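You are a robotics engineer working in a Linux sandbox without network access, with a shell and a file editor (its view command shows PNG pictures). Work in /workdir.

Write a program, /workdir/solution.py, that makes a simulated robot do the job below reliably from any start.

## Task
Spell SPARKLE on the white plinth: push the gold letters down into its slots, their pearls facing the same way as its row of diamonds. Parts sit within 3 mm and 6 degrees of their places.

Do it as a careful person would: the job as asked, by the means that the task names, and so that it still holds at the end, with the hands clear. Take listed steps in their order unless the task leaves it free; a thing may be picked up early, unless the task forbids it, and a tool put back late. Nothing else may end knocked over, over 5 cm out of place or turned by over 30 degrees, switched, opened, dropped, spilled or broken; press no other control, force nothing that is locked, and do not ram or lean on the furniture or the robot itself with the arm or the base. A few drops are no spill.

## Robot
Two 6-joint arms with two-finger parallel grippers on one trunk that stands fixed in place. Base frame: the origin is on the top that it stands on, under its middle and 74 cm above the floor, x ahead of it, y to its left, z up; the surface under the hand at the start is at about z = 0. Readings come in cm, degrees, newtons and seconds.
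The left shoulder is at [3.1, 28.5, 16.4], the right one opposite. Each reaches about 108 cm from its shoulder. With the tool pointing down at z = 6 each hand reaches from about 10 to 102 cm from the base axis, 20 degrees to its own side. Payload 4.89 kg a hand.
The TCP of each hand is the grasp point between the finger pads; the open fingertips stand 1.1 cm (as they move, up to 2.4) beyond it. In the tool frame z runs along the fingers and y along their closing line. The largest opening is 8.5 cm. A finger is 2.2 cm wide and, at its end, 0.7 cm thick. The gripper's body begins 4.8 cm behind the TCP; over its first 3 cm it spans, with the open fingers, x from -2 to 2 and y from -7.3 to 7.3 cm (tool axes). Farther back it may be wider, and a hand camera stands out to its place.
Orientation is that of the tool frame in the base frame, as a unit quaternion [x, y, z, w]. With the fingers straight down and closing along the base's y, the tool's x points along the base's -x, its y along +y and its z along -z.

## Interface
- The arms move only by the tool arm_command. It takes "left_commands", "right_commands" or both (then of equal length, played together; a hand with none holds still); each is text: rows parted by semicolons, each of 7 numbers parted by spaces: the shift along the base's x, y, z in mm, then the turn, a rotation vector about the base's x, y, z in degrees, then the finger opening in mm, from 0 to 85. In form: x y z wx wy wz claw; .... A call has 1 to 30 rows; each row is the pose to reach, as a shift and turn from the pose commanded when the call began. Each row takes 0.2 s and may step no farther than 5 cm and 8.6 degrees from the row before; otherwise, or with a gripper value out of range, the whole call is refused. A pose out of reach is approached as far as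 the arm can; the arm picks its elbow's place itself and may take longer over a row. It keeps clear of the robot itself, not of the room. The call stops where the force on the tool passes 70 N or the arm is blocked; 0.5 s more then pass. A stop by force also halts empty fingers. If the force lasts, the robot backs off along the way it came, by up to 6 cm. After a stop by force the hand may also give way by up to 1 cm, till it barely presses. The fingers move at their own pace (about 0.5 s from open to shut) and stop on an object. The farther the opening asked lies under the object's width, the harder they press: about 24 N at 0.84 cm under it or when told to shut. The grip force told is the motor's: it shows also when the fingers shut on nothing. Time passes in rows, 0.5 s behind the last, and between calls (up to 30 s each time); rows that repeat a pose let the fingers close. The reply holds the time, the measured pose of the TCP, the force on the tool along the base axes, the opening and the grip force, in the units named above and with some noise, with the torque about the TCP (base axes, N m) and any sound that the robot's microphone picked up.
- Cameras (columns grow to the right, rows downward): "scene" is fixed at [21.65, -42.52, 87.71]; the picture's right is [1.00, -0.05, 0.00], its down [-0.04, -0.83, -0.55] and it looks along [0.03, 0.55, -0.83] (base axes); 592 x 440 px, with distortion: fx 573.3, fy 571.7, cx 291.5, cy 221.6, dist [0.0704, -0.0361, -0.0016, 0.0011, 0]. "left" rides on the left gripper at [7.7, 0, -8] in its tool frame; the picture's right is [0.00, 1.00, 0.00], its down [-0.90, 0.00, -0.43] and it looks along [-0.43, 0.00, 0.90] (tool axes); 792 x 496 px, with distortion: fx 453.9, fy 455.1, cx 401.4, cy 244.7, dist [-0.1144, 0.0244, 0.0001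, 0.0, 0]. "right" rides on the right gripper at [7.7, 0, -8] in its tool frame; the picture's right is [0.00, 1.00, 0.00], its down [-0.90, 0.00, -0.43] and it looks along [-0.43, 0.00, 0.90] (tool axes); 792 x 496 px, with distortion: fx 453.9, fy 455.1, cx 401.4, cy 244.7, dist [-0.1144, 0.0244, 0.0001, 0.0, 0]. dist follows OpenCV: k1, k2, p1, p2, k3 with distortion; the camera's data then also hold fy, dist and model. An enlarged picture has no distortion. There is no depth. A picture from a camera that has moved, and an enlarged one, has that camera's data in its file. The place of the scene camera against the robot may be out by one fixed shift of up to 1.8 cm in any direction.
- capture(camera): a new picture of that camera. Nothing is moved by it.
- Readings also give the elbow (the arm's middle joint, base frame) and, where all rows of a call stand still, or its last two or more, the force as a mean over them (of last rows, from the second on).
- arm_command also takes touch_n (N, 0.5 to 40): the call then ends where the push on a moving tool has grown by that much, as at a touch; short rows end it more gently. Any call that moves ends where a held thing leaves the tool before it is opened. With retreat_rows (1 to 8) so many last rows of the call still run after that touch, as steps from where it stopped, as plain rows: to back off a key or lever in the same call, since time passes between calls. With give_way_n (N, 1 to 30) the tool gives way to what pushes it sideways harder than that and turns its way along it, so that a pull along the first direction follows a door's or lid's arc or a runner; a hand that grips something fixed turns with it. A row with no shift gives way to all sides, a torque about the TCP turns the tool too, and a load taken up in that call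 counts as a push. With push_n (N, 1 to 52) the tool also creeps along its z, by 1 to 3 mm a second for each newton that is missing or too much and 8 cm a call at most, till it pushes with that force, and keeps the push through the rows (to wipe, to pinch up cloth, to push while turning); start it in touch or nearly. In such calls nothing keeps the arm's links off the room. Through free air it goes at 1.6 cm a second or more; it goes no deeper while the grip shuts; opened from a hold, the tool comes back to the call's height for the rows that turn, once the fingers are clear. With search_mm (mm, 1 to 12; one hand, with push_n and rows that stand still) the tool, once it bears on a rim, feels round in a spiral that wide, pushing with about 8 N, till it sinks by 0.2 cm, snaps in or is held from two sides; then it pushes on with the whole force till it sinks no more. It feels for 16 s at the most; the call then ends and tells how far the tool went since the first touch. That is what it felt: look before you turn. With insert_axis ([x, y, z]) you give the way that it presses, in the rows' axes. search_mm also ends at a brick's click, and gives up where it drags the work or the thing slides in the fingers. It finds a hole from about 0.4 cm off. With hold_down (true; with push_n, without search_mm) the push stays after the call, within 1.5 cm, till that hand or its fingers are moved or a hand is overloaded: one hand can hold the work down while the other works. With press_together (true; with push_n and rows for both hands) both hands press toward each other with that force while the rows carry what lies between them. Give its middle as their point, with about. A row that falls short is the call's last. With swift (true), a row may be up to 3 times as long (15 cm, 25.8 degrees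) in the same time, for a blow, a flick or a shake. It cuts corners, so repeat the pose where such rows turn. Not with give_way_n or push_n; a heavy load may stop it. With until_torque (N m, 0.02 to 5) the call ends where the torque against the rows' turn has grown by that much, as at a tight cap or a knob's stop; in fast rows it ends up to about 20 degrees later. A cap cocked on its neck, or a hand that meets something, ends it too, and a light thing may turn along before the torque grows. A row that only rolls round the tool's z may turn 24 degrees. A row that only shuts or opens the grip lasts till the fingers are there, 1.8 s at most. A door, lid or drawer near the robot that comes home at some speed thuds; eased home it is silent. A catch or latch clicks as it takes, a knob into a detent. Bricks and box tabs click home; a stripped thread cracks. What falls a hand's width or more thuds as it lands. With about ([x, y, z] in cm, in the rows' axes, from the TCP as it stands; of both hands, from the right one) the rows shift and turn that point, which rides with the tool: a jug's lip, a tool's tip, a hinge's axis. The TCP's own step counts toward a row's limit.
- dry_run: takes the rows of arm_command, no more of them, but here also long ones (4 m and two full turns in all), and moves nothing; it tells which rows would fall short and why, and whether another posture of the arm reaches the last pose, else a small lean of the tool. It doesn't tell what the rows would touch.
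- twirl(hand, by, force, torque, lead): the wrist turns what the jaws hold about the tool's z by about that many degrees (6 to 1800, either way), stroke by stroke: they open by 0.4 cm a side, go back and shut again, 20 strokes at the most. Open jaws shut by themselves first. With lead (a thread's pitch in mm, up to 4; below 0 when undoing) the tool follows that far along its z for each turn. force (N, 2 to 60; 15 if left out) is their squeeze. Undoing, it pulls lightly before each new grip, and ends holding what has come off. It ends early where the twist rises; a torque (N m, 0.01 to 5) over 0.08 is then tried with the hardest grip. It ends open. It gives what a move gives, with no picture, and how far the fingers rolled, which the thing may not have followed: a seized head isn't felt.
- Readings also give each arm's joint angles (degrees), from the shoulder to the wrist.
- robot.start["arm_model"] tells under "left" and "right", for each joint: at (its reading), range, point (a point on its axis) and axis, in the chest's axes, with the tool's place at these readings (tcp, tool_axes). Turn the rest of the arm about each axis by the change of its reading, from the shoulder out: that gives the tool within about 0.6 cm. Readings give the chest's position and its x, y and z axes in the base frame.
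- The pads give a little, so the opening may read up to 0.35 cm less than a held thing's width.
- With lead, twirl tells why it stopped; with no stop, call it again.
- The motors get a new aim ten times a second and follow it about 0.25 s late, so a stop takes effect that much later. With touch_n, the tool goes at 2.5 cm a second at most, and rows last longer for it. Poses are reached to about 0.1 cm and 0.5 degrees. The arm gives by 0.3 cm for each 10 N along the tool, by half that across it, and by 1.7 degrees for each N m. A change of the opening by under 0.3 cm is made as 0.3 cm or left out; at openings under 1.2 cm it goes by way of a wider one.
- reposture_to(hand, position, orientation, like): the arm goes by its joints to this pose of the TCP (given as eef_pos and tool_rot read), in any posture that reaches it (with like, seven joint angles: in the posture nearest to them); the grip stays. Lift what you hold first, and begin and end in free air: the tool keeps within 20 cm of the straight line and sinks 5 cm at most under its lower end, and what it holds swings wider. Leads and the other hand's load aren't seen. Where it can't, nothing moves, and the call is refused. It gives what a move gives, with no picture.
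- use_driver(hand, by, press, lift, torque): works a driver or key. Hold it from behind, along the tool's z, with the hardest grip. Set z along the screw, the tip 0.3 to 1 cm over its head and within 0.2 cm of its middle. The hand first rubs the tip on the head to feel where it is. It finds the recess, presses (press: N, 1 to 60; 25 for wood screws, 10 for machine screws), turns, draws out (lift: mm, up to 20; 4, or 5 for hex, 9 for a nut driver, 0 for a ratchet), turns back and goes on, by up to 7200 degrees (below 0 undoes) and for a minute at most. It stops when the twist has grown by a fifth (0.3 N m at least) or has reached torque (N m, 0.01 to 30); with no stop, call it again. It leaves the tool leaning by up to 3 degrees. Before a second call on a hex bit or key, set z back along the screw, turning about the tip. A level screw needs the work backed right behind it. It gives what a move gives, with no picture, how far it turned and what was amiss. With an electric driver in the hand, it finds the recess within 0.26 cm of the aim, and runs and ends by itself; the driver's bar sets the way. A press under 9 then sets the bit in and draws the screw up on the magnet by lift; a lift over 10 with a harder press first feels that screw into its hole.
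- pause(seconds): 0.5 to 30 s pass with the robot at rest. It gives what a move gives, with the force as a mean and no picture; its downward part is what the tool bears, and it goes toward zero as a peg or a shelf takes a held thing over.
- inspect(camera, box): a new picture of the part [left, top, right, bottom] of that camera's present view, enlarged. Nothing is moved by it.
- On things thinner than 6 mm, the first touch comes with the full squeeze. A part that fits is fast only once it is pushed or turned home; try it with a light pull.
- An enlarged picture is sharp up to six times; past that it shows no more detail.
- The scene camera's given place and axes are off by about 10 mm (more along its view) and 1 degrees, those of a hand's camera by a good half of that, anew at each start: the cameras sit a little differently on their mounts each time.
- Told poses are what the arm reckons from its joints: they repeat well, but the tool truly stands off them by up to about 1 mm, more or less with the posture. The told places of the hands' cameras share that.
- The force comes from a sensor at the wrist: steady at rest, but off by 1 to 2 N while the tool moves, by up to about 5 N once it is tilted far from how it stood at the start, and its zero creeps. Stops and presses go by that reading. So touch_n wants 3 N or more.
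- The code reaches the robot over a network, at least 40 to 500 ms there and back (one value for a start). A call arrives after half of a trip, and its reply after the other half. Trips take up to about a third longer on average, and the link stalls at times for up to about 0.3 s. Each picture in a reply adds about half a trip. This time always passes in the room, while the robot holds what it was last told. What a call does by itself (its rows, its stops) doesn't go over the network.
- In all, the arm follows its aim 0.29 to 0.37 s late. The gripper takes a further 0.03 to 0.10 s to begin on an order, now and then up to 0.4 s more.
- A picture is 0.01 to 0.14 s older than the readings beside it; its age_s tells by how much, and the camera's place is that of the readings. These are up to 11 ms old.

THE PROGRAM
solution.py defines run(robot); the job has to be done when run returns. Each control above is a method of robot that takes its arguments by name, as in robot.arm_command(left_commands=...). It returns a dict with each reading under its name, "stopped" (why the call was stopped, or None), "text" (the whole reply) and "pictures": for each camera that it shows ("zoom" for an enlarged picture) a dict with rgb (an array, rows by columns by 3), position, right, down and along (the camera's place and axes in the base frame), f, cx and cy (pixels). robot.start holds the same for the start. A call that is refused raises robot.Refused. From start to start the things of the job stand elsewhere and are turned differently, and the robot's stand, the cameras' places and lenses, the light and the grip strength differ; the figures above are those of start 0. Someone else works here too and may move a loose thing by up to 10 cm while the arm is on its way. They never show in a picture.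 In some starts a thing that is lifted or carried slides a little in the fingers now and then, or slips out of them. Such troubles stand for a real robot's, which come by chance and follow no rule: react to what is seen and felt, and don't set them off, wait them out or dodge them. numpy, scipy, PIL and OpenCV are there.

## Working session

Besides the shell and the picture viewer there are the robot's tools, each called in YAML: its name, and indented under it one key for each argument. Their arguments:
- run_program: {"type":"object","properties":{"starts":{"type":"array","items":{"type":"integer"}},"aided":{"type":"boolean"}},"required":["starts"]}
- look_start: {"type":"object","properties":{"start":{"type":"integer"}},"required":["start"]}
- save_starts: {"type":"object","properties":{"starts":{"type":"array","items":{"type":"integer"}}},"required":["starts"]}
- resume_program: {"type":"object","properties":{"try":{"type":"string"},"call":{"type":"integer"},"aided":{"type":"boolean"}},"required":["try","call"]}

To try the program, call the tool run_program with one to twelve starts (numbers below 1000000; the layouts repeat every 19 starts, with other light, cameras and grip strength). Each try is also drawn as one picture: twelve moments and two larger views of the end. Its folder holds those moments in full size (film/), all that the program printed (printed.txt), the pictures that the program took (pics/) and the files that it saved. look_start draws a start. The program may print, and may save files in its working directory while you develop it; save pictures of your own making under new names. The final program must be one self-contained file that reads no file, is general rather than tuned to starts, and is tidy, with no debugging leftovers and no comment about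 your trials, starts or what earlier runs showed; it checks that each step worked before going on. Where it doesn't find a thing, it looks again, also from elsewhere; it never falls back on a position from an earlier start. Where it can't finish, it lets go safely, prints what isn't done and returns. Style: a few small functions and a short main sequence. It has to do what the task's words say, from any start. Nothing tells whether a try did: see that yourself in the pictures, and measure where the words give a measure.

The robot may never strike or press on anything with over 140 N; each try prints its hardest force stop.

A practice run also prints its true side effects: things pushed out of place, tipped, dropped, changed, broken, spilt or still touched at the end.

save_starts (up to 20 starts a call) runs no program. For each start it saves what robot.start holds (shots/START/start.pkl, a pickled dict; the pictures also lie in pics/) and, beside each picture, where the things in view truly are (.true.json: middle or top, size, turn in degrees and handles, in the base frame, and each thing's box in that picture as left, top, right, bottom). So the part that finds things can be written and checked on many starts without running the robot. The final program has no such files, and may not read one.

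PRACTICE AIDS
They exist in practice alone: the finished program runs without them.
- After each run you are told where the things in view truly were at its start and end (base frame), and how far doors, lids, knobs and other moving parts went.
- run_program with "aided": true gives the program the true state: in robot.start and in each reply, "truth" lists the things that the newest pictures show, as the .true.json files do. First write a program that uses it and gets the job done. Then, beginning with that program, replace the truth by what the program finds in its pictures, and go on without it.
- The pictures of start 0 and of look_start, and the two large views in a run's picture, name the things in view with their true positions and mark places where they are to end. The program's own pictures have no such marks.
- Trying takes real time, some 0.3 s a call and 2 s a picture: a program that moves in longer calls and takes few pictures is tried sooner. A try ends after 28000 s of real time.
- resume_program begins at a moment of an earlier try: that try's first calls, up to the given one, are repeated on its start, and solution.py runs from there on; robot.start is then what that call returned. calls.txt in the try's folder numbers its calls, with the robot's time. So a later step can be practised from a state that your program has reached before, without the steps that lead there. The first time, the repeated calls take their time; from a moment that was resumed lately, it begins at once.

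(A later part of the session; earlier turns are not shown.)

```bash
cd /workdir && ls -la . src dev runs && wc -l src/* dev/* && cat src/a_geom.py src/b_arm.py
```

```text
.:
total 60
drwxr-xr-x  9 agent agent  4096 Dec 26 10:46 .
drwxr-xr-x 22 root  root   4096 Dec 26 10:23 ..
drwxr-xr-x  2 agent agent  4096 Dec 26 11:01 dev
drwxr-xr-x  2 agent agent  4096 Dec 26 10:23 pics
drwxr-xr-x 10 agent agent  4096 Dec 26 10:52 runs
drwxr-xr-x 40 agent agent  4096 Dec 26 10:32 shots
-rw-r--r--  1 agent agent 21841 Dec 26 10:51 solution.py
drwxr-xr-x  2 agent agent  4096 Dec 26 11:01 src
drwxr-xr-x  3 agent agent  4096 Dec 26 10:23 start0
drwxr-xr-x  2 agent agent  4096 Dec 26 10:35 v

dev:
total 60
drwxr-xr-x 2 agent agent 4096 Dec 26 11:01 .
drwxr-xr-x 9 agent agent 4096 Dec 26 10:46 ..
-rw-r--r-- 1 agent agent 2311 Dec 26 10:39 basic.py
-rw-r--r-- 1 agent agent  890 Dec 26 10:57 ev0.py
-rw-r--r-- 1 agent agent  237 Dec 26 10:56 load.py
-rw-r--r-- 1 agent agent 1208 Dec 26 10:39 meas0.py
-rw-r--r-- 1 agent agent  904 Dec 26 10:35 mont.py
-rw-r--r-- 1 agent agent  885 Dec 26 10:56 shape0.py
-rw-r--r-- 1 agent agent  306 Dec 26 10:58 side0.py
-rw-r--r-- 1 agent agent 1966 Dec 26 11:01 t_cal.py
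-rw-r--r-- 1 agent agent  953 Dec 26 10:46 t_kin.py
-rw-r--r-- 1 agent agent 1007 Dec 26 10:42 util.py
-rw-r--r-- 1 agent agent 1639 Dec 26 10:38 walls.py
-rw-r--r-- 1 agent agent 2345 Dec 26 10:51 x_collect.py
-rw-r--r-- 1 agent agent 3007 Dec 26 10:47 x_probe.py

runs:
total 40
drwxr-xr-x 10 agent agent 4096 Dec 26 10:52 .
drwxr-xr-x  9 agent agent 4096 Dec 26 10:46 ..
drwxr-xr-x  3 agent agent 4096 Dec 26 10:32 003_start13
drwxr-xr-x  4 agent agent 4096 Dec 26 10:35 004_start0
drwxr-xr-x  4 agent agent 4096 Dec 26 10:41 005_start0
drwxr-xr-x  4 agent agent 4096 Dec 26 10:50 006_start0
drwxr-xr-x  4 agent agent 4096 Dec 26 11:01 007_start10
drwxr-xr-x  4 agent agent 4096 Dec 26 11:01 007_start12
drwxr-xr-x  4 agent agent 4096 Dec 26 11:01 007_start18
drwxr-xr-x  4 agent agent 4096 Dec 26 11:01 007_start2

src:
total 52
drwxr-xr-x 2 agent agent 4096 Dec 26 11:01 .
drwxr-xr-x 9 agent agent 4096 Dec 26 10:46 ..
-rw-r--r-- 1 agent agent 1850 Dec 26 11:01 a_geom.py
-rw-r--r-- 1 agent agent 5694 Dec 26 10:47 b_arm.py
-rw-r--r-- 1 agent agent 7212 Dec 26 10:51 c_move.py
-rw-r--r-- 1 agent agent 7717 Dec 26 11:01 d_view.py
-rw-r--r-- 1 agent agent 8249 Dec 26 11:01 e_shape.py
-rw-r--r-- 1 agent agent 3924 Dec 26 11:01 f_find.py
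   68 src/a_geom.py
  108 src/b_arm.py
  166 src/c_move.py
  166 src/d_view.py
  180 src/e_shape.py
   79 src/f_find.py
   35 dev/basic.py
   20 dev/ev0.py
    5 dev/load.py
   22 dev/meas0.py
   14 dev/mont.py
   16 dev/shape0.py
    8 dev/side0.py
   32 dev/t_cal.py
   14 dev/t_kin.py
   17 dev/util.py
   26 dev/walls.py
   47 dev/x_collect.py
   44 dev/x_probe.py
 1067 total
"""Spell SPARKLE on the plinth.

The hand cameras find the plinth, the stands and the letters. Each letter is picked up, passed
to the other hand if it needs a new grip, and lowered into its slot. Lengths are in cm, angles
in degrees and poses are 4 x 4 matrices. A letter's frame has x along its foot bar, y towards
its back and z up from the bar's underside; the plinth's frame is that of its middle letter.
"""
from dataclasses import dataclass, field
from functools import cache, cached_property
from itertools import product

import cv2
import numpy as np
from scipy import ndimage
from scipy.spatial.distance import cdist
from scipy.spatial.transform import Rotation

WORD = "SPARKLE"
HANDS = ("left", "right")
OTHER = {"left": "right", "right": "left"}
X, Y, Z = np.eye(3)


class Trouble(Exception):
    """A step did not work."""


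# ---------------------------------------------------------------- poses

def pose(position=(0, 0, 0), rotation=np.eye(3)):
    position, rotation = np.asarray(position, float), np.asarray(rotation, float)
    out = np.zeros(np.broadcast_shapes(position.shape[:-1], rotation.shape[:-2]) + (4, 4))
    out[..., :3, :3], out[..., :3, 3], out[..., 3, 3] = rotation, position, 1
    return out


def turn(vector):
    return Rotation.from_rotvec(vector, degrees=True).as_matrix()


def turn_between(a, b):
    return Rotation.from_matrix(b[..., :3, :3] @ a[:3, :3].T).as_rotvec(degrees=True)


def nudge(step):
    """The pose of a shift and a rotation vector."""
    return pose(step[:3], turn(step[3:6]))


def place(frame, points):
    return np.asarray(points) @ np.swapaxes(frame[..., :3, :3], -1, -2) + frame[..., None, :3, 3]


def dot(a, b):
    return (a * b).sum(-1)


def length(v):
    return np.sqrt(dot(v, v))


def unit(v):
    return v / (length(v)[..., None] + 1e-12)


inverse = np.linalg.inv


# ---------------------------------------------------------------- the arms' shape and reach

SHOULDER = np.array([6, 42, 16.4])  # the left arm; the right one is its mirror image
UPPER_ARM, FOREARM, WRIST_ASIDE, WRIST_AHEAD, TOOL = 42.5, 39.2, 13.4, 10.0, 24.2
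MIRROR = {"left": np.array([1, 1, 1]), "right": np.array([1, -1, 1])}
JOINT_LOW = np.array([-120, -90, 14, -60, 18, -170])
JOINT_HIGH = np.array([120, 100, 160, 265, 162, 170])
JOINT_COST = np.array([1.5, 1, 1, .6, .6, .3]) / 100
HOME = {"left": np.array([-35., -5, 100, 95, 90, 0]), "right": np.array([-8., -5, 100, 95, 90, 0])}
POST = np.array([[0, 0, 2, 6.0], [3, 0, 8, 5.0], [-4, 0, 8, 5.0]]
                + [[0, 0, z, 3.5] for z in range(12, 100, 5)])


def skeleton(hand, joints):
    """Shoulder, elbow, the two wrist points, the shoulder's axis and the tool pose."""
    pan, lift, bend, pitch, swing, roll = np.radians(joints).T[..., None]
    ahead, aside = X * np.cos(pan) - Y * np.sin(pan), X * np.sin(pan) + Y * np.cos(pan)

    def leaning(angle):
        return ahead * np.sin(angle) + Z * np.cos(angle)

    elbow = SHOULDER + UPPER_ARM * leaning(lift)
    wrist = elbow + FOREARM * leaning(lift + bend)
    link = leaning(lift + bend - pitch + np.pi / 2)
    centre = wrist - WRIST_ASIDE * aside + WRIST_AHEAD * link
    z = -leaning(lift + bend - pitch) * np.sin(swing) - aside * np.cos(swing)
    x = np.cross(z, link) * np.sin(roll) - link * np.cos(roll)
    shoulder, elbow, wrist, centre, aside, x, z = (
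        v * MIRROR[hand] for v in (SHOULDER + 0 * x, elbow, wrist, centre, aside, x, z))
    tool = pose(centre + TOOL * z, np.stack([x, np.cross(z, x), z], -1))
    return shoulder, elbow, wrist, centre, aside, tool


def joints_for(hand, tool):
    """The joint angles for tool poses, with NaN where a pose is out of reach."""
    x, z, tip = (tool[..., :3, k] * MIRROR[hand] for k in (0, 2, 3))
    centre = tip - TOOL * z - SHOULDER
    with np.errstate(invalid="ignore", divide="ignore"):
        radius = length(centre[..., :2])
        pan = -np.arctan2(centre[..., 1], centre[..., 0]) - np.arcsin(WRIST_ASIDE / radius)
        aside = X * np.sin(pan)[..., None] + Y * np.cos(pan)[..., None]
        ahead, link = np.cross(aside, Z), unit(np.cross(z, aside))
        wrist = centre - WRIST_AHEAD * link
        out, up = dot(wrist, ahead), wrist[..., 2]
        bend = np.arccos((out**2 + up**2 - UPPER_ARM**2 - FOREARM**2) / (2 * UPPER_ARM * FOREARM))
        lift = np.arctan2(out, up) - np.arctan2(FOREARM * np.sin(bend), UPPER_ARM + FOREARM * np.cos(bend))
        pitch = (lift + bend + np.arctan2(link[..., 2], dot(link, ahead)) + 1.3) % (2 * np.pi) - 1.3
        roll = np.arctan2(dot(x, np.cross(z, link)), -dot(x, link))
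        joints = np.degrees(np.stack([pan, lift, bend, pitch, np.arccos(-dot(z, aside)), roll], -1))
    allowed = ((joints > JOINT_LOW) & (joints < JOINT_HIGH)).all(-1) & (radius > WRIST_ASIDE + 2.5)
    return np.where(allowed[..., None], joints, np.nan)


def fingertip(opening):
    """How far the fingertips stand beyond the TCP."""
    return np.sqrt(5.715**2 - (opening / 2 - .5)**2) - 3.3


def hand_balls(opening):
    """Balls (x, y, z, radius) that fill the gripper and its camera, in the tool frame."""
    gap, tip = opening / 2, fingertip(opening)
    finger = [(x, gap + .35, tip - z, .37) for x in (-.75, 0, .75) for z in (.35, 1.05, 1.75, 2.5, 3.3)]
    finger += [(x, gap + .95, tip - z, .4) for x in (-.35, .35) for z in (1, 1.8, 2.6, 3.4)]
    finger += [(x, gap + y, tip - 4.8, 1) for x, y in ((-1, 1), (1, 1), (-.5, 2.4), (.5, 2.4))]
    finger += [(0, y, z, 1.4) for y, z in np.linspace((gap + 2.4, tip - 4.8), (6, -8.3), 4)[1:]]
    finger += [(0, 2, -7.2, 2.4)]
    body = [(0, 0, -12, 4.4), (0, 0, -16, 4.4), (-4.5, 0, -10, 2.8), (8, 0, -9.7, 2.6), (5.3, 0, -11, 1.5)]
    return np.vstack([finger, np.array(finger) * [1, -1, 1, 1], body])


def moved_balls(frame, balls):
    centres = place(frame, balls[:, :3])
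    return np.concatenate([centres, np.broadcast_to(balls[:, 3:], centres.shape[:-1] + (1,))], -1)


def arm_balls(hand, joints):
    """Balls that fill the arm's foot, its upper arm, its forearm and its wrist."""
    shoulder, elbow, wrist, centre, aside, tool = skeleton(hand, joints)
    along = tool[..., :3, 2]

    def chain(a, b, count, radius):
        centres = np.linspace(a, b, count, axis=-2)
        return np.concatenate([centres, np.full(centres.shape[:-1] + (1,), radius)], -1)

    foot = [chain(shoulder - 14 * Z, shoulder - 14 * Z, 1, 7.8), chain(shoulder - 8 * Z, shoulder + 2 * Z, 3, 6.4),
            chain(shoulder - 6 * aside, shoulder - 15 * aside, 3, 6.4)]
    upper = [chain(shoulder - 13.8 * aside + .12 * (elbow - shoulder), elbow - 13.8 * aside, 8, 5.6)]
    fore = [chain(elbow - 2 * aside, elbow - 15 * aside, 3, 6.2), chain(elbow - .7 * aside, wrist, 9, 4.4)]
    bent = wrist - WRIST_ASIDE * aside
    end = [chain(wrist + aside, bent, 4, 4.5), chain(1.15 * bent - .15 * centre, centre, 3, 4.5),
           chain(centre - 2 * along, centre + 5 * along, 3, 4.5)]
    return [np.concatenate(part, -2) for part in (foot, upper, fore, end)]


def ball_gap(a, b):
    """The least gap between two sets of balls, for each of a's postures."""
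    if b.ndim == 2:
        apart = cdist(a[..., :3].reshape(-1, 3), b[:, :3]).reshape(a.shape[:-1] + (-1,))
    else:
        apart = length(a[..., None, :3] - b[..., None, :, :3])
    return (apart - a[..., 3:] - b[..., None, :, 3]).min((-1, -2))


def box_gap(balls, centre, half):
    outside = np.abs(place(inverse(centre), balls[..., :3])) - half
    return (length(np.maximum(outside, 0)) + np.minimum(outside.max(-1), 0) - balls[..., 3]).min(-1)
```

```bash
cd /workdir && cat src/c_move.py src/d_view.py
```

```text
# ---------------------------------------------------------------- the cell and moving in it

SIZES = {"plinth": (36, 7, 2.8), "stand": (15.6, 16, 2), "clutter": (90, 150, 9)}
LETTER_BALLS = np.array([(x, 0, z, .9) for x in (-1.5, 0, 1.5) for z in np.linspace(-.5, 5.3, 5)])


@dataclass
class Cell:
    """The robot and what it knows."""
    robot: object
    now: dict
    claw: dict = field(default_factory=lambda: dict.fromkeys(HANDS, 8.5))
    things: dict = field(default_factory=dict)  # name: pose in the base frame
    held: dict = field(default_factory=dict)  # hand: (letter, its pose in the tool frame)
    mount: dict = field(default_factory=lambda: {hand: np.eye(4) for hand in HANDS})
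    walls: tuple = (69, -54.5)  # the largest x and the least y of the room
    dice: np.random.Generator = field(default_factory=lambda: np.random.default_rng(0))

    def tool(self, hand):
        return pose(self.now[hand + "_eef_pos"], Rotation.from_quat(self.now[hand + "_tool_rot"]).as_matrix())

    def joints(self, hand):
        return np.delete(self.now[hand + "_joint angles"], 2)

    def opening(self, hand):
        return self.now[hand + "_opening"]


def box_of(name, frame):
    """The middle and the half sizes of the box round a thing."""
    if len(name) == 1:
        return frame @ pose(2.4 * Z), np.array([2.2, .7, 3.6])
    half = np.array(SIZES[name.split()[0]]) / 2
    return frame @ pose(-half[2] * Z), half


def room_gap(cell, balls, ignore=()):
    """The least gap between balls and the table, the walls and the things."""
    x, y, z, radius = np.moveaxis(balls, -1, 0)
    gap = (np.minimum(z, np.minimum(cell.walls[0] - x, y - cell.walls[1])) - radius).min(-1)
    for name, frame in cell.things.items():
        if name not in ignore:
            gap = np.minimum(gap, box_gap(balls, *box_of(name, frame)))
    return gap


def gripper_balls(cell, hand, opening=None):
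    """The gripper as it is, with its load, or empty at the given opening."""
    if opening is not None or hand not in cell.held:
        return hand_balls(cell.opening(hand) if opening is None else opening)
    return np.vstack([hand_balls(cell.opening(hand)), moved_balls(cell.held[hand][1], LETTER_BALLS)])


def body_balls(cell, hand):
    return np.vstack([*arm_balls(hand, cell.joints(hand)), moved_balls(cell.tool(hand), gripper_balls(cell, hand))])


def clearance(cell, hand, joints, opening=None, ignore=()):
    """The least gap round an arm in each posture. Things and the other hand can be ignored."""
    foot, upper, fore, end = arm_balls(hand, joints)
    gripper = moved_balls(skeleton(hand, joints)[-1], gripper_balls(cell, hand, opening))
    front, links = np.concatenate([end, gripper], -2), np.concatenate([upper, fore, end], -2)
    rest = arm_balls(OTHER[hand], cell.joints(OTHER[hand]))[0][:4]
    if OTHER[hand] not in ignore:
        rest = body_balls(cell, OTHER[hand])
    gaps = [room_gap(cell, gripper, ignore), room_gap(cell, links, ignore) - .5,
            ball_gap(np.concatenate([links, gripper], -2), np.vstack([rest, POST])) - 1,
            ball_gap(front, np.concatenate([foot, upper], -2)) - 2,
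            ball_gap(gripper[..., 54:, :], fore[..., 3:, :]) - 1]
    return np.min(gaps, 0)


def joint_line(a, b):
    return np.linspace(a, b, int(np.abs((b - a) * JOINT_COST).max() * 50) + 2)


def effort(a, b):
    return length((b - a) * JOINT_COST)


def find_route(cell, hand, goal, margin=2.0):
    """Postures from the present one to the goal with free straight joint moves between them."""
    start = cell.joints(hand)
    ends = clearance(cell, hand, np.array([start, goal]))

    def free(a, b):
        line = joint_line(a, b)
        need = np.minimum(margin, np.minimum(ends[0] - .1 + 4 * effort(start, line), ends[1] - .1 + 4 * effort(goal, line)))
        return all((clearance(cell, hand, line[k::4]) > need[k::4]).all() for k in (1, 3, 0, 2)[:len(line)] if k < len(line))

    if free(start, goal):
        return [start, goal]
    vias = start + cell.dice.random((400, 1)) * (goal - start)
    vias += cell.dice.normal(size=(400, 6)) * cell.dice.random((400, 1)) * [30, 30, 30, 40, 30, 30]
    vias = np.clip(vias, JOINT_LOW, JOINT_HIGH)
    vias = vias[clearance(cell, hand, vias) > margin + 1]
    outward, inward = [], []
    for via in vias[np.argsort(effort(start, vias) + effort(vias, goal))][:80]:
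        leaves, arrives = free(start, via), free(via, goal)
        if leaves and arrives:
            return [start, via, goal]
        outward, inward = outward + [via] * leaves, inward + [via] * arrives
    for a, b in product(outward[:8], inward[:8]):
        if free(a, b):
            return [start, a, b, goal]
    return None


def rows_for(cell, hand, poses):
    origin = cell.tool(hand)
    rows = [(*(10 * (p[:3, 3] - origin[:3, 3])), *turn_between(origin, p), 10 * cell.claw[hand]) for p in poses]
    return {hand + "_commands": "; ".join(" ".join(f"{value:.2f}" for value in row) for row in rows)}


def play(cell, hand, poses, **options):
    """Move through tool poses; True if the last one was reached."""
    for first in range(0, len(poses), 22):
        part = list(poses[first:first + 22])
        cell.now = cell.robot.arm_command(**rows_for(cell, hand, part), **options)
        if cell.now["stopped"] or length(cell.tool(hand)[:3, 3] - part[-1][:3, 3]) > .6:
            return False
    return True


def travel(cell, hand, goal):
    """Go to a tool pose through free air, sending the other hand home if it is in the way."""
    joints = joints_for(hand, goal)
    route = find_route(cell, hand, joints) if clearance(cell, hand, joints) > 0 else None
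    if route is None:
        go_home(cell, OTHER[hand])
        route = find_route(cell, hand, joints)
    follow(cell, hand, route, goal)


def go_home(cell, hand):
    if effort(cell.joints(hand), HOME[hand]) > .05:
        follow(cell, hand, find_route(cell, hand, HOME[hand]))


def follow(cell, hand, route, goal=None):
    if route is None:
        raise Trouble(f"the {hand} arm has no free way")
    poses = []
    for a, b in zip(route, route[1:]):
        line = skeleton(hand, np.linspace(a, b, 41))[-1]
        steps = [max(length(q[:3, 3] - p[:3, 3]) / 4.2, length(turn_between(p, q)) / 7.5) for p, q in zip(line, line[1:])]
        count = int(max(40 * max(steps), np.abs(b - a).max() / 9)) + 1
        shares = np.r_[.4, np.arange(1, count), count - .3, count] / count
        poses += list(skeleton(hand, a + shares[:, None] * (b - a))[-1])
    if not play(cell, hand, poses + [poses[-1] if goal is None else goal]):
        raise Trouble(f"the {hand} arm stopped on its way: {cell.now['stopped']}")


def slide(cell, hand, goal, step=2.0, **options):
    """Move the tool in a straight line; True if it got there."""
    origin = cell.tool(hand)
    shift, twist = goal[:3, 3] - origin[:3, 3], turn_between(origin, goal)
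    shares = np.linspace(0, 1, int(max(length(shift) / step, length(twist) / 5)) + 2)[1:, None]
    return play(cell, hand, pose(origin[:3, 3] + shares * shift, turn(shares * twist) @ origin[:3, :3]), **options)


def set_claw(cell, hand, opening):
    cell.claw[hand] = opening
    play(cell, hand, [cell.tool(hand)] * 3)


# ---------------------------------------------------------------- looking

CAMERA = pose([7.7, 0, -7.97], [[0, -.9028, -.43], [1, 0, 0], [0, -.43, .9028]])


def disc(radius):
    return cv2.getStructuringElement(cv2.MORPH_ELLIPSE, (2 * int(radius) + 1,) * 2)


def sample(image, pixels, outside=0):
    """The image's values at pixel positions of any shape."""
    flat = pixels.reshape(-1, 2).astype(np.float32)
    rows = np.pad(flat, ((0, -len(flat) % 512 + 512), (0, 0))).reshape(-1, 512, 2)
    values = cv2.remap(image, rows, None, cv2.INTER_LINEAR, borderValue=outside)
    return values.reshape(-1, *image.shape[2:])[:len(flat)].reshape(pixels.shape[:-1] + image.shape[2:])


@dataclass
class View:
    """A picture, where its camera stood, and the robot's balls at that time."""
    hand: str
    rgb: np.ndarray
    lens: np.ndarray
    bend: np.ndarray
    told: np.ndarray
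    camera: np.ndarray
    robot: np.ndarray
    distance: float = 25

    @property
    def eye(self):
        return self.camera[:3, 3]

    def scale(self, point):
        """Pixels to the cm at a point."""
        return self.lens[0, 0] / max((point - self.eye) @ self.camera[:3, 2], 1)

    def pixels(self, points):
        local = (points - self.eye) @ self.camera[:3, :3]
        flat = local[..., :2] / np.maximum(local[..., 2:], .5)
        square = np.minimum(dot(flat, flat), 2)[..., None]
        return flat * (1 + self.bend[0] * square + self.bend[1] * square**2) * self.lens.diagonal()[:2] + self.lens[:2, 2]

    @cached_property
    def smooth(self):
        return cv2.GaussianBlur(self.rgb.astype(np.float32), (0, 0), .7)

    @cached_property
    def light(self):
        return self.smooth.mean(-1)

    @cached_property
    def warmth(self):
        """How much yellower than the grey table each pixel is."""
        yellow = self.smooth[..., :2].mean(-1) - self.smooth[..., 2]
        tint = (yellow / (self.light + 1))[(self.light > 50) & (self.free > 0)]
        grey = np.median(tint[tint < np.percentile(tint, 20) + .1]) if tint.size else 0
        return yellow - np.float32(grey) * self.light

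    @cached_property
    def gold(self):
        """From 0 to 1: whether a pixel shows a letter, by its colour or as a narrow bright strip."""
        scale = self.lens[0, 0] / self.distance
        colour = (self.warmth / (self.light + 40) - .17) / .12
        ground = cv2.morphologyEx(self.light, cv2.MORPH_OPEN, np.ones((int(2.2 * scale) | 1,) * 2, np.uint8))
        shine = np.minimum(((self.light - ground) / (self.light + 20) - .1) / .1, (self.light - 170) / 30)
        return cv2.morphologyEx(np.clip(np.maximum(colour, shine), 0, 1), cv2.MORPH_CLOSE, disc(.22 * scale + 1))

    def uncovered(self, balls):
        mask = np.ones(self.rgb.shape[:2], np.float32)
        for ball, (u, v) in zip(balls, self.pixels(balls[:, :3])):
            depth = (ball[:3] - self.eye) @ self.camera[:3, 2]
            if depth > ball[3]:
                cv2.circle(mask, (int(u), int(v)), int(self.lens[0, 0] * ball[3] / depth) + 4, 0, -1)
        return mask

    @cached_property
    def free(self):
        """1 where the robot is not in the picture."""
        return self.uncovered(self.robot)

    def sees(self, points, boxes=()):
        """Whether points are in the picture and behind neither the robot nor one of the boxes."""
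        rays = points - self.eye
        reach, way = length(rays)[:, None], unit(rays)
        centres = self.robot[:, :3] - self.eye
        along = way @ centres.T
        hit = (dot(centres, centres) - along**2 < (self.robot[:, 3] + .15)**2) & (along > 0) & (along < reach + .3)
        seen = ~hit.any(1) & (sample(np.ones_like(self.light[6:-6, 6:-6]), self.pixels(points) - 6) > .99)
        for centre, half in boxes:
            eye, ray = place(inverse(centre), [self.eye]), rays @ centre[:3, :3] + 1e-9
            near, far = np.sort([(-half - eye) / ray, (half - eye) / ray], axis=0)
            seen &= (near.max(1) > np.minimum(far.min(1), 1)) | (far.min(1) < 0)
        return seen


def take_view(cell, hand, distance, box=None):
    if box is None:
        picture = cell.robot.capture(camera=hand)["pictures"][hand]
    else:
        picture = cell.robot.inspect(camera=hand, box=box)["pictures"]["zoom"]
    lens = np.array([[picture["f"], 0, picture["cx"]], [0, picture.get("fy", picture["f"]), picture["cy"]], [0, 0, 1]])
    axes = Rotation.from_matrix(np.array([picture[axis] for axis in ("right", "down", "along")]).T)
    told = pose(picture["position"], axes.as_matrix())
    balls = [moved_balls(cell.tool(h), hand_balls(cell.opening(h))[:58 if h == hand else None]) for h in HANDS]
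    balls += [part for h in HANDS for part in arm_balls(h, cell.joints(h))]
    return View(hand, picture["rgb"], lens, np.array(picture.get("dist", np.zeros(5)), float),
                told, told @ cell.mount[hand], np.vstack(balls + [POST]), distance)


def bearing(heading, elevation):
    heading, elevation = np.broadcast_arrays(np.radians(heading), np.radians(elevation))
    return np.stack([np.cos(heading) * np.cos(elevation), np.sin(heading) * np.cos(elevation), np.sin(elevation)], -1)


SIDES = np.vstack([bearing(np.arange(0, 360, step), elevation)
                   for elevation, step in ((88, 360), (75, 45), (60, 30), (45, 20), (30, 20), (18, 20))])


def viewpoint(cell, hand, target, distance, dislike, roll=None):
    """A cost and the tool pose that best shows the target; dislike rates the SIDES to look from."""
    costs = dislike(SIDES)
    sides, costs = SIDES[costs < 3], costs[costs < 3]
    right = unit(np.cross(Z, sides))
    level = np.stack([right, np.cross(-sides, right), -sides], -1)
    rolls = turn(np.arange(0, 360, 30)[:, None] * Z)
    ranges = distance * np.array([1, 1.25, 1.6])
    cameras = pose(target + ranges[:, None, None, None] * sides[:, None], level[:, None] @ rolls)
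    costs = (costs[:, None] + np.array([0, .35, .9])[:, None, None] + np.zeros(12)).ravel()
    cameras = cameras.reshape(-1, 4, 4)
    if roll is not None:
        costs = costs + (1 - cameras[:, :3, 0] @ roll)
    tools = cameras @ inverse(CAMERA)
    joints = joints_for(hand, tools)
    costs = costs + .3 * effort(cell.joints(hand), joints)
    order = np.argsort(costs)[:min(400, np.isfinite(costs).sum())]
    for some in np.array_split(order, 10):
        if len(some) == 0:
            continue
        foot, upper = arm_balls(hand, joints[some])[:2]
        sight = np.linspace(np.c_[cameras[some, :3, 3], np.ones(len(some))], np.r_[target + 4 * Z, 3.5], 8, axis=1)
        good = (clearance(cell, hand, joints[some], ignore=() if OTHER[hand] in cell.held else (OTHER[hand],)) > 1)
        good &= (ball_gap(sight, np.concatenate([foot[:, 4:], upper], 1)) > 0) & (ball_gap(sight[:, :-1], POST) > 0)
        if good.any():
            return costs[some[good][0]], tools[some[good][0]]
    return np.inf, None


def look(cell, hands, target, distance, dislike, roll=None):
    """Point the best placed of the hands' cameras at the target and take a picture."""
    options = {hand: viewpoint(cell, hand, np.asarray(target, float), distance, dislike, roll) for hand in hands}
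    hand = min(options, key=lambda h: options[h][0])
    tool = options[hand][1]
    if tool is None:
        raise Trouble("no camera can look there")
    sight = np.linspace(np.r_[(tool @ CAMERA)[:3, 3], 2], np.r_[target, 5], 8)
    if OTHER[hand] not in cell.held and ball_gap(sight, body_balls(cell, OTHER[hand])[7:]) < 0:
        go_home(cell, OTHER[hand])
    travel(cell, hand, tool)
    return take_view(cell, hand, length((tool @ CAMERA)[:3, 3] - target))


def towards(side):
    return lambda sides: np.arccos(np.clip(sides @ side, -1, 1)) * 2
```

```bash
cd /workdir && cat src/e_shape.py src/f_find.py
```

```text
# ---------------------------------------------------------------- shapes, and fitting them to pictures

STROKE = .475  # half the width of a letter's strokes
BOWL = [(-1.4, 5.5), (.2, 5.5), (1.1, 5.1), (1.45, 4.25), (1.1, 3.37), (.2, 3), (-1.4, 3)]
STEM = [(-1.4, .55), (-1.4, 5.5)]
STROKES = {
    "S": [[(1.3, 4.7), (.75, 5.3), (0, 5.5), (-.75, 5.3), (-1.3, 4.6), (-1.1, 3.65), (0, 3.2), (1.1, 2.75),
           (1.3, 1.75), (.75, 1.1), (0, .9), (-.75, 1.1), (-1.3, 1.7)]],
    "P": [STEM, BOWL],
    "A": [[(-1.5, .55), (-.17, 5.5), (.17, 5.5), (1.5, .55)], [(-1, 2.25), (1, 2.25)]],
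    "R": [STEM, BOWL, [(-.1, 3), (1.35, .55)]],
    "K": [STEM, [(1.3, 5.5), (-1.1, 3)], [(-.45, 3.6), (1.35, .55)]],
    "L": [STEM, [(-1.4, .92), (1.45, .92)]],
    "E": [STEM, [(-1.4, 5.5), (1.45, 5.5)], [(-1.4, 3.2), (.9, 3.2)], [(-1.4, .92), (1.45, .92)]],
    "T": [[(0, .55), (0, 5.5)], [(-1.45, 5.5), (1.45, 5.5)]],
}
SLOTS = 5.0 * np.arange(-3, 4)
SLOT = (2.12, .92)


def rectangle(left, right, low, high):
    return np.array([(left, low), (right, low), (right, high), (left, high)], float)


def capsule(a, b, radius):
    angles = np.arctan2(b[1] - a[1], b[0] - a[0]) + np.radians(np.linspace(-90, 90, 6))
    cap = radius * np.c_[np.cos(angles), np.sin(angles)]
    return np.vstack([b + cap, a - cap])


def segments(letter):
    return [np.array(pair) for line in STROKES[letter] for pair in zip(line, line[1:])]


def prisms(letter):
    """A letter as convex outlines in (x, z), each with half its thickness."""
    foot = [(rectangle(-2.2, 2.2, 0, .4), .7), (rectangle(-1, 1, -1.05, 0), .4)]
    return foot + [(capsule(a, b, STROKE), .5) for a, b in segments(letter)]


def upright(flat, y=0.):
    return np.insert(flat, 1, y, axis=-1)


def spaced(a, b, step):
    count = max(round(length(b - a) / step), 1)
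    return a + (np.arange(count)[:, None] + .5) / count * (b - a)


def border(outline, step):
    """Points along an anticlockwise outline, each with the outward normal there."""
    sides = zip(outline, np.roll(outline, -1, 0))
    return np.array([(p, unit(b - a)[::-1] * [1, -1]) for a, b in sides for p in spaced(a, b, step)])


@cache
def letter_edges(letter):
    """Points on a letter's edges, each with the normals of the two faces that meet there."""
    edges = []
    for outline, half in prisms(letter):
        for side in (-1, 1):
            edges += [(upright(p, side * half), upright(n), side * Y) for p, n in border(outline, .25)]
        normals = border(outline, 99)[:, 1]
        for p, n, m in zip(outline, normals, np.roll(normals, 1, 0)):
            edges += [(upright(p, y * half), upright(n), upright(m)) for y in (-.6, -.2, .2, .6)]
    return np.array(edges)


@cache
def letter_hulls(letter):
    """The corners of a letter's convex pieces, its ridges of pearls among them."""
    hulls = [np.vstack([upright(outline, -half), upright(outline, half)]) for outline, half in prisms(letter)]
    return hulls + [upright(np.vstack([capsule(a, b, .12)]), -.74) for a, b in segments(letter)]


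@cache
def centre_lines(letter, step):
    return [upright(spaced(a, b, step)) for a, b in segments(letter)]


def silhouette(view, letter, frame):
    mask = np.zeros(view.rgb.shape[:2], np.uint8)
    hulls = letter_hulls(letter)
    corners = np.round(16 * view.pixels(place(frame, np.vstack(hulls)))).astype(np.int32)
    for piece in np.split(corners, np.cumsum([len(hull) for hull in hulls])[:-1]):
        cv2.fillConvexPoly(mask, cv2.convexHull(piece), 1, shift=4)
    return mask


@cache
def block_edges(kind):
    """Like letter_edges: the rim of a block's top, and the rims of the plinth's slots."""
    long, wide, _ = np.array(SIZES[kind]) / 2
    rims = [border(rectangle(-long, long, -wide, wide), 1)]
    if kind == "plinth":
        rims += [border(rectangle(x - SLOT[0] / 2, x + SLOT[0] / 2, -SLOT[1] / 2, SLOT[1] / 2)[::-1], .3) for x in SLOTS]
    return np.array([((*p, 0), (*n, 0), Z) for p, n in np.vstack(rims)])


def visible_edges(view, name, frame, boxes):
    """The points of a thing's edges that stand out in a view, and their two normals."""
    local = letter_edges(name) if len(name) == 1 else block_edges(name.split()[0])
    points, first, second = place(frame, local[:, 0]), local[:, 1] @ frame[:3, :3].T, local[:, 2] @ frame[:3, :3].T
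    keep = dot(first, view.eye - points) * dot(second, view.eye - points) < 0
    if name == "plinth":
        keep |= (np.abs(local[:, 0, 1]) < 1) & (np.abs(local[:, 0, 0]) < 17)
    elif len(name) > 1:
        points, keep = points - SIZES["stand"][2] * Z * ~keep[:, None], keep | True
    keep[keep] = view.sees(points[keep], boxes)
    return points[keep], first[keep], second[keep]


def edge_response(view, name, line):
    """How much each place on short lines across the edges looks like the thing's edge."""
    def fall(image, span):
        values = sample(image, line)
        return ndimage.gaussian_filter1d(-values, span, axis=1, order=1, mode="nearest") * 5 * span

    if len(name) > 1:
        return fall(view.light, 1.5) * (1 if name == "plinth" else -1) / 60
    change = np.maximum(fall(view.warmth, 1.5), 0) + .5 * np.abs(fall(view.light, 1.5))
    return np.minimum(change / 30, 2) * np.clip(fall(view.gold, 4), 0, 1)


def find_edges(view, name, frame, reach, boxes=()):
    """Edge points, how their image moves across the edge as they shift, how far off it is, and trust."""
    points, first, second = visible_edges(view, name, frame, boxes)
    centre = view.pixels(points)
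    slope = np.stack([view.pixels(points + .01 * axis) - centre for axis in (X, Y, Z)], -1) / .01
    across = unit(dot(slope, np.cross(first, second)[:, None]))[:, ::-1] * [1, -1]
    outward = first + second if len(name) == 1 else first
    across *= np.sign(dot(across, dot(slope, outward[:, None])))[:, None]
    if len(name) == 1:
        keep = sample(silhouette(view, name, frame), centre + 2 * across) == 0
        points, centre, slope, across = points[keep], centre[keep], slope[keep], across[keep]
    reach = max(reach * view.scale(frame[:3, 3]), 2.5)
    offsets = np.arange(-reach - 3, reach + 3, .5)
    response = edge_response(view, name, centre[:, None] + offsets[:, None] * across[:, None])
    response *= np.exp(-.7 * (offsets / reach)**2) * (np.abs(offsets) <= reach)
    best = response.argmax(1)[:, None] if len(points) else np.zeros((0, 1), int)
    near = np.clip(response - .7 * np.take_along_axis(response, best, 1), 0, None)
    near *= np.abs(np.arange(len(offsets)) - best) <= 4
    trust = np.clip(np.take_along_axis(response, best, 1)[:, 0] / .5, 0, 1)
    return points, dot(np.swapaxes(slope, 1, 2), across[:, None]), near @ offsets / (near.sum(1) + 1e-9), trust


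def robust_step(rows, misses, trust, spread):
    """The step that best explains the misses, outliers apart; spread is its prior's size."""
    step, scale = np.zeros(len(spread)), 1.5 * np.median(np.abs(misses[trust > .3]).tolist() + [1]) + .5
    for _ in range(6):
        weight = trust / (1 + ((misses - rows @ step) / scale)**2)
        step = np.linalg.solve(rows.T @ (rows * weight[:, None]) + np.diag(8 / np.square(spread)), rows.T @ (misses * weight))
        scale = max(.7 * scale, .7)
    return step


def motion_rows(points, gradient, pivot):
    return np.c_[gradient, np.radians(np.cross(points - pivot, gradient))]


def moved_about(frame, step, pivot):
    return pose(pivot) @ nudge(step) @ pose(-pivot) @ frame


FREE, ON_TABLE = (3, 3, 3, 30, 30, 30), (3, 3, 1e-4, 1e-4, 1e-4, 30)


def fit(views, name, frame, reaches, spread=FREE, boxes=()):
    """Move a thing's pose onto its edges in the views. Also gives the share of edges found in place."""
    for reach in reaches:
        pivot = box_of(name, frame)[0][:3, 3]
        points, gradient, misses, trust = (np.concatenate(part) for part in zip(
            *(find_edges(view, name, frame, reach, boxes) for view in views)))
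        rows = np.c_[motion_rows(points, gradient, pivot), np.ones(len(points))]
        step = robust_step(rows, misses, trust, np.r_[spread, .5])
        frame = moved_about(frame, step, pivot)
    in_place = np.abs(misses - rows @ step) < .7 + .05 * length(gradient)
    return frame, (trust * in_place).sum() / (len(trust) + 5)


# ---------------------------------------------------------------- finding the plinth and the stands

GRAIN = .4
TABLE = np.stack(np.meshgrid(np.arange(-8, 68, GRAIN), np.arange(-52, 92, GRAIN), [0.], indexing="ij"), -1)[:, :, 0]


def plan_view(views, height):
    """The log brightness over the table at a height, relative to the table's own."""
    total, count = np.zeros((2,) + TABLE.shape[:2], np.float32)
    for view in views:
        pixels = view.pixels(TABLE + height * Z)
        seen, light = sample(view.free, pixels) > .99, np.log(sample(view.light, pixels) + 10)
        if seen.any():
            total += seen * np.clip(light - np.median(light[seen]), -.9, .6)
            count += seen
    return total / np.maximum(count, 1)


def match_block(plan, kind, yaws):
    """The best match of a block's top, bright with dark slots or dark all over, in a plan view."""
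    long, wide, high = np.array(SIZES[kind]) / [2, 2, 1]
    grid = np.stack(np.meshgrid(*[np.arange(-52, 53) * GRAIN] * 2, [0.], indexing="ij"), -1)[:, :, 0]
    best = -np.inf, None
    for yaw in yaws:
        x, y, _ = np.moveaxis(np.abs(grid @ turn(yaw * Z)), -1, 0)
        beyond = np.maximum(x - long, y - wide)
        inner, ring = beyond < 0, (beyond > 0) & (beyond < 1.6)
        pattern = ring / ring.sum() - inner / inner.sum()
        if kind == "plinth":
            slots = (y < .5) & (np.abs(x[..., None] - SLOTS).min(-1) < 1.1)
            pattern = -pattern + .3 * (inner / inner.sum() - slots / slots.sum())
        score = cv2.filter2D(plan, -1, pattern.astype(np.float32), borderType=cv2.BORDER_CONSTANT)
        at = np.unravel_index(score.argmax(), score.shape)
        if score[at] > best[0]:
            best = score[at], pose(TABLE[at] + high * Z, turn(yaw * Z))
    return best


def find_stands(views):
    plan, stands = plan_view(views, SIZES["stand"][2]), []
    for _ in range(3):
        score, frame = match_block(plan, "stand", np.arange(0, 180, 4))
        if score > .3:
            stands.append(fit(views, "stand", frame, (1, .6, .3), ON_TABLE)[0])
            plan[length(TABLE - frame[:3, 3]) < 11] = 0
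    return stands


def spot_plinth(view, yaws, spread=ON_TABLE, boxes=()):
    """The plinth's pose in one view, and how well it fits."""
    frame = match_block(plan_view([view], SIZES["plinth"][2]), "plinth", yaws)[1]
    return fit([view], "plinth", frame, (1.2, .8, .4, .2, .1), spread, boxes)


def calibrate(views, frames):
    """The camera's true place on its hand and the plinth's pose, from the plinth's pose in each view."""
    found = [find_edges(view, "plinth", frame, .1) for view, frame in zip(views, frames)]
    x, y, _ = np.mean([frame[:3, 3] for frame in frames], 0)
    mount, plinth = np.eye(4), pose([x, y, SIZES["plinth"][2]], turn(heading(frames[0]) * Z))
    for _ in range(5):
        rows, misses = [], []
        for view, frame, (points, gradient, miss, _) in zip(views, frames, found):
            camera = view.told @ mount
            now = place(plinth @ inverse(frame), points)
            local, slope = place(inverse(camera), now), gradient @ view.camera[:3, :3]
            local *= place(inverse(view.camera), points)[:, 2:] / local[:, 2:]
            misses.append(miss - dot(slope, local - place(inverse(view.camera), points)))
            rows.append(np.c_[motion_rows(now, slope @ camera[:3, :3].T, plinth[:3, 3]),
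                              -motion_rows(local, slope, 0), np.ones(len(now))])
        rows, misses, trust = np.vstack(rows), np.concatenate(misses), np.concatenate([f[3] for f in found])
        step = robust_step(rows, misses, trust, np.r_[ON_TABLE, 2, 2, 2, 2, 2, 2, .5])
        plinth, mount = moved_about(plinth, step, plinth[:3, 3]), mount @ nudge(step[6:])
    return mount, plinth, np.percentile(np.abs(misses - rows @ step)[trust > .5], 85)


def heading(frame):
    return np.degrees(np.arctan2(frame[1, 0], frame[0, 0]))
```

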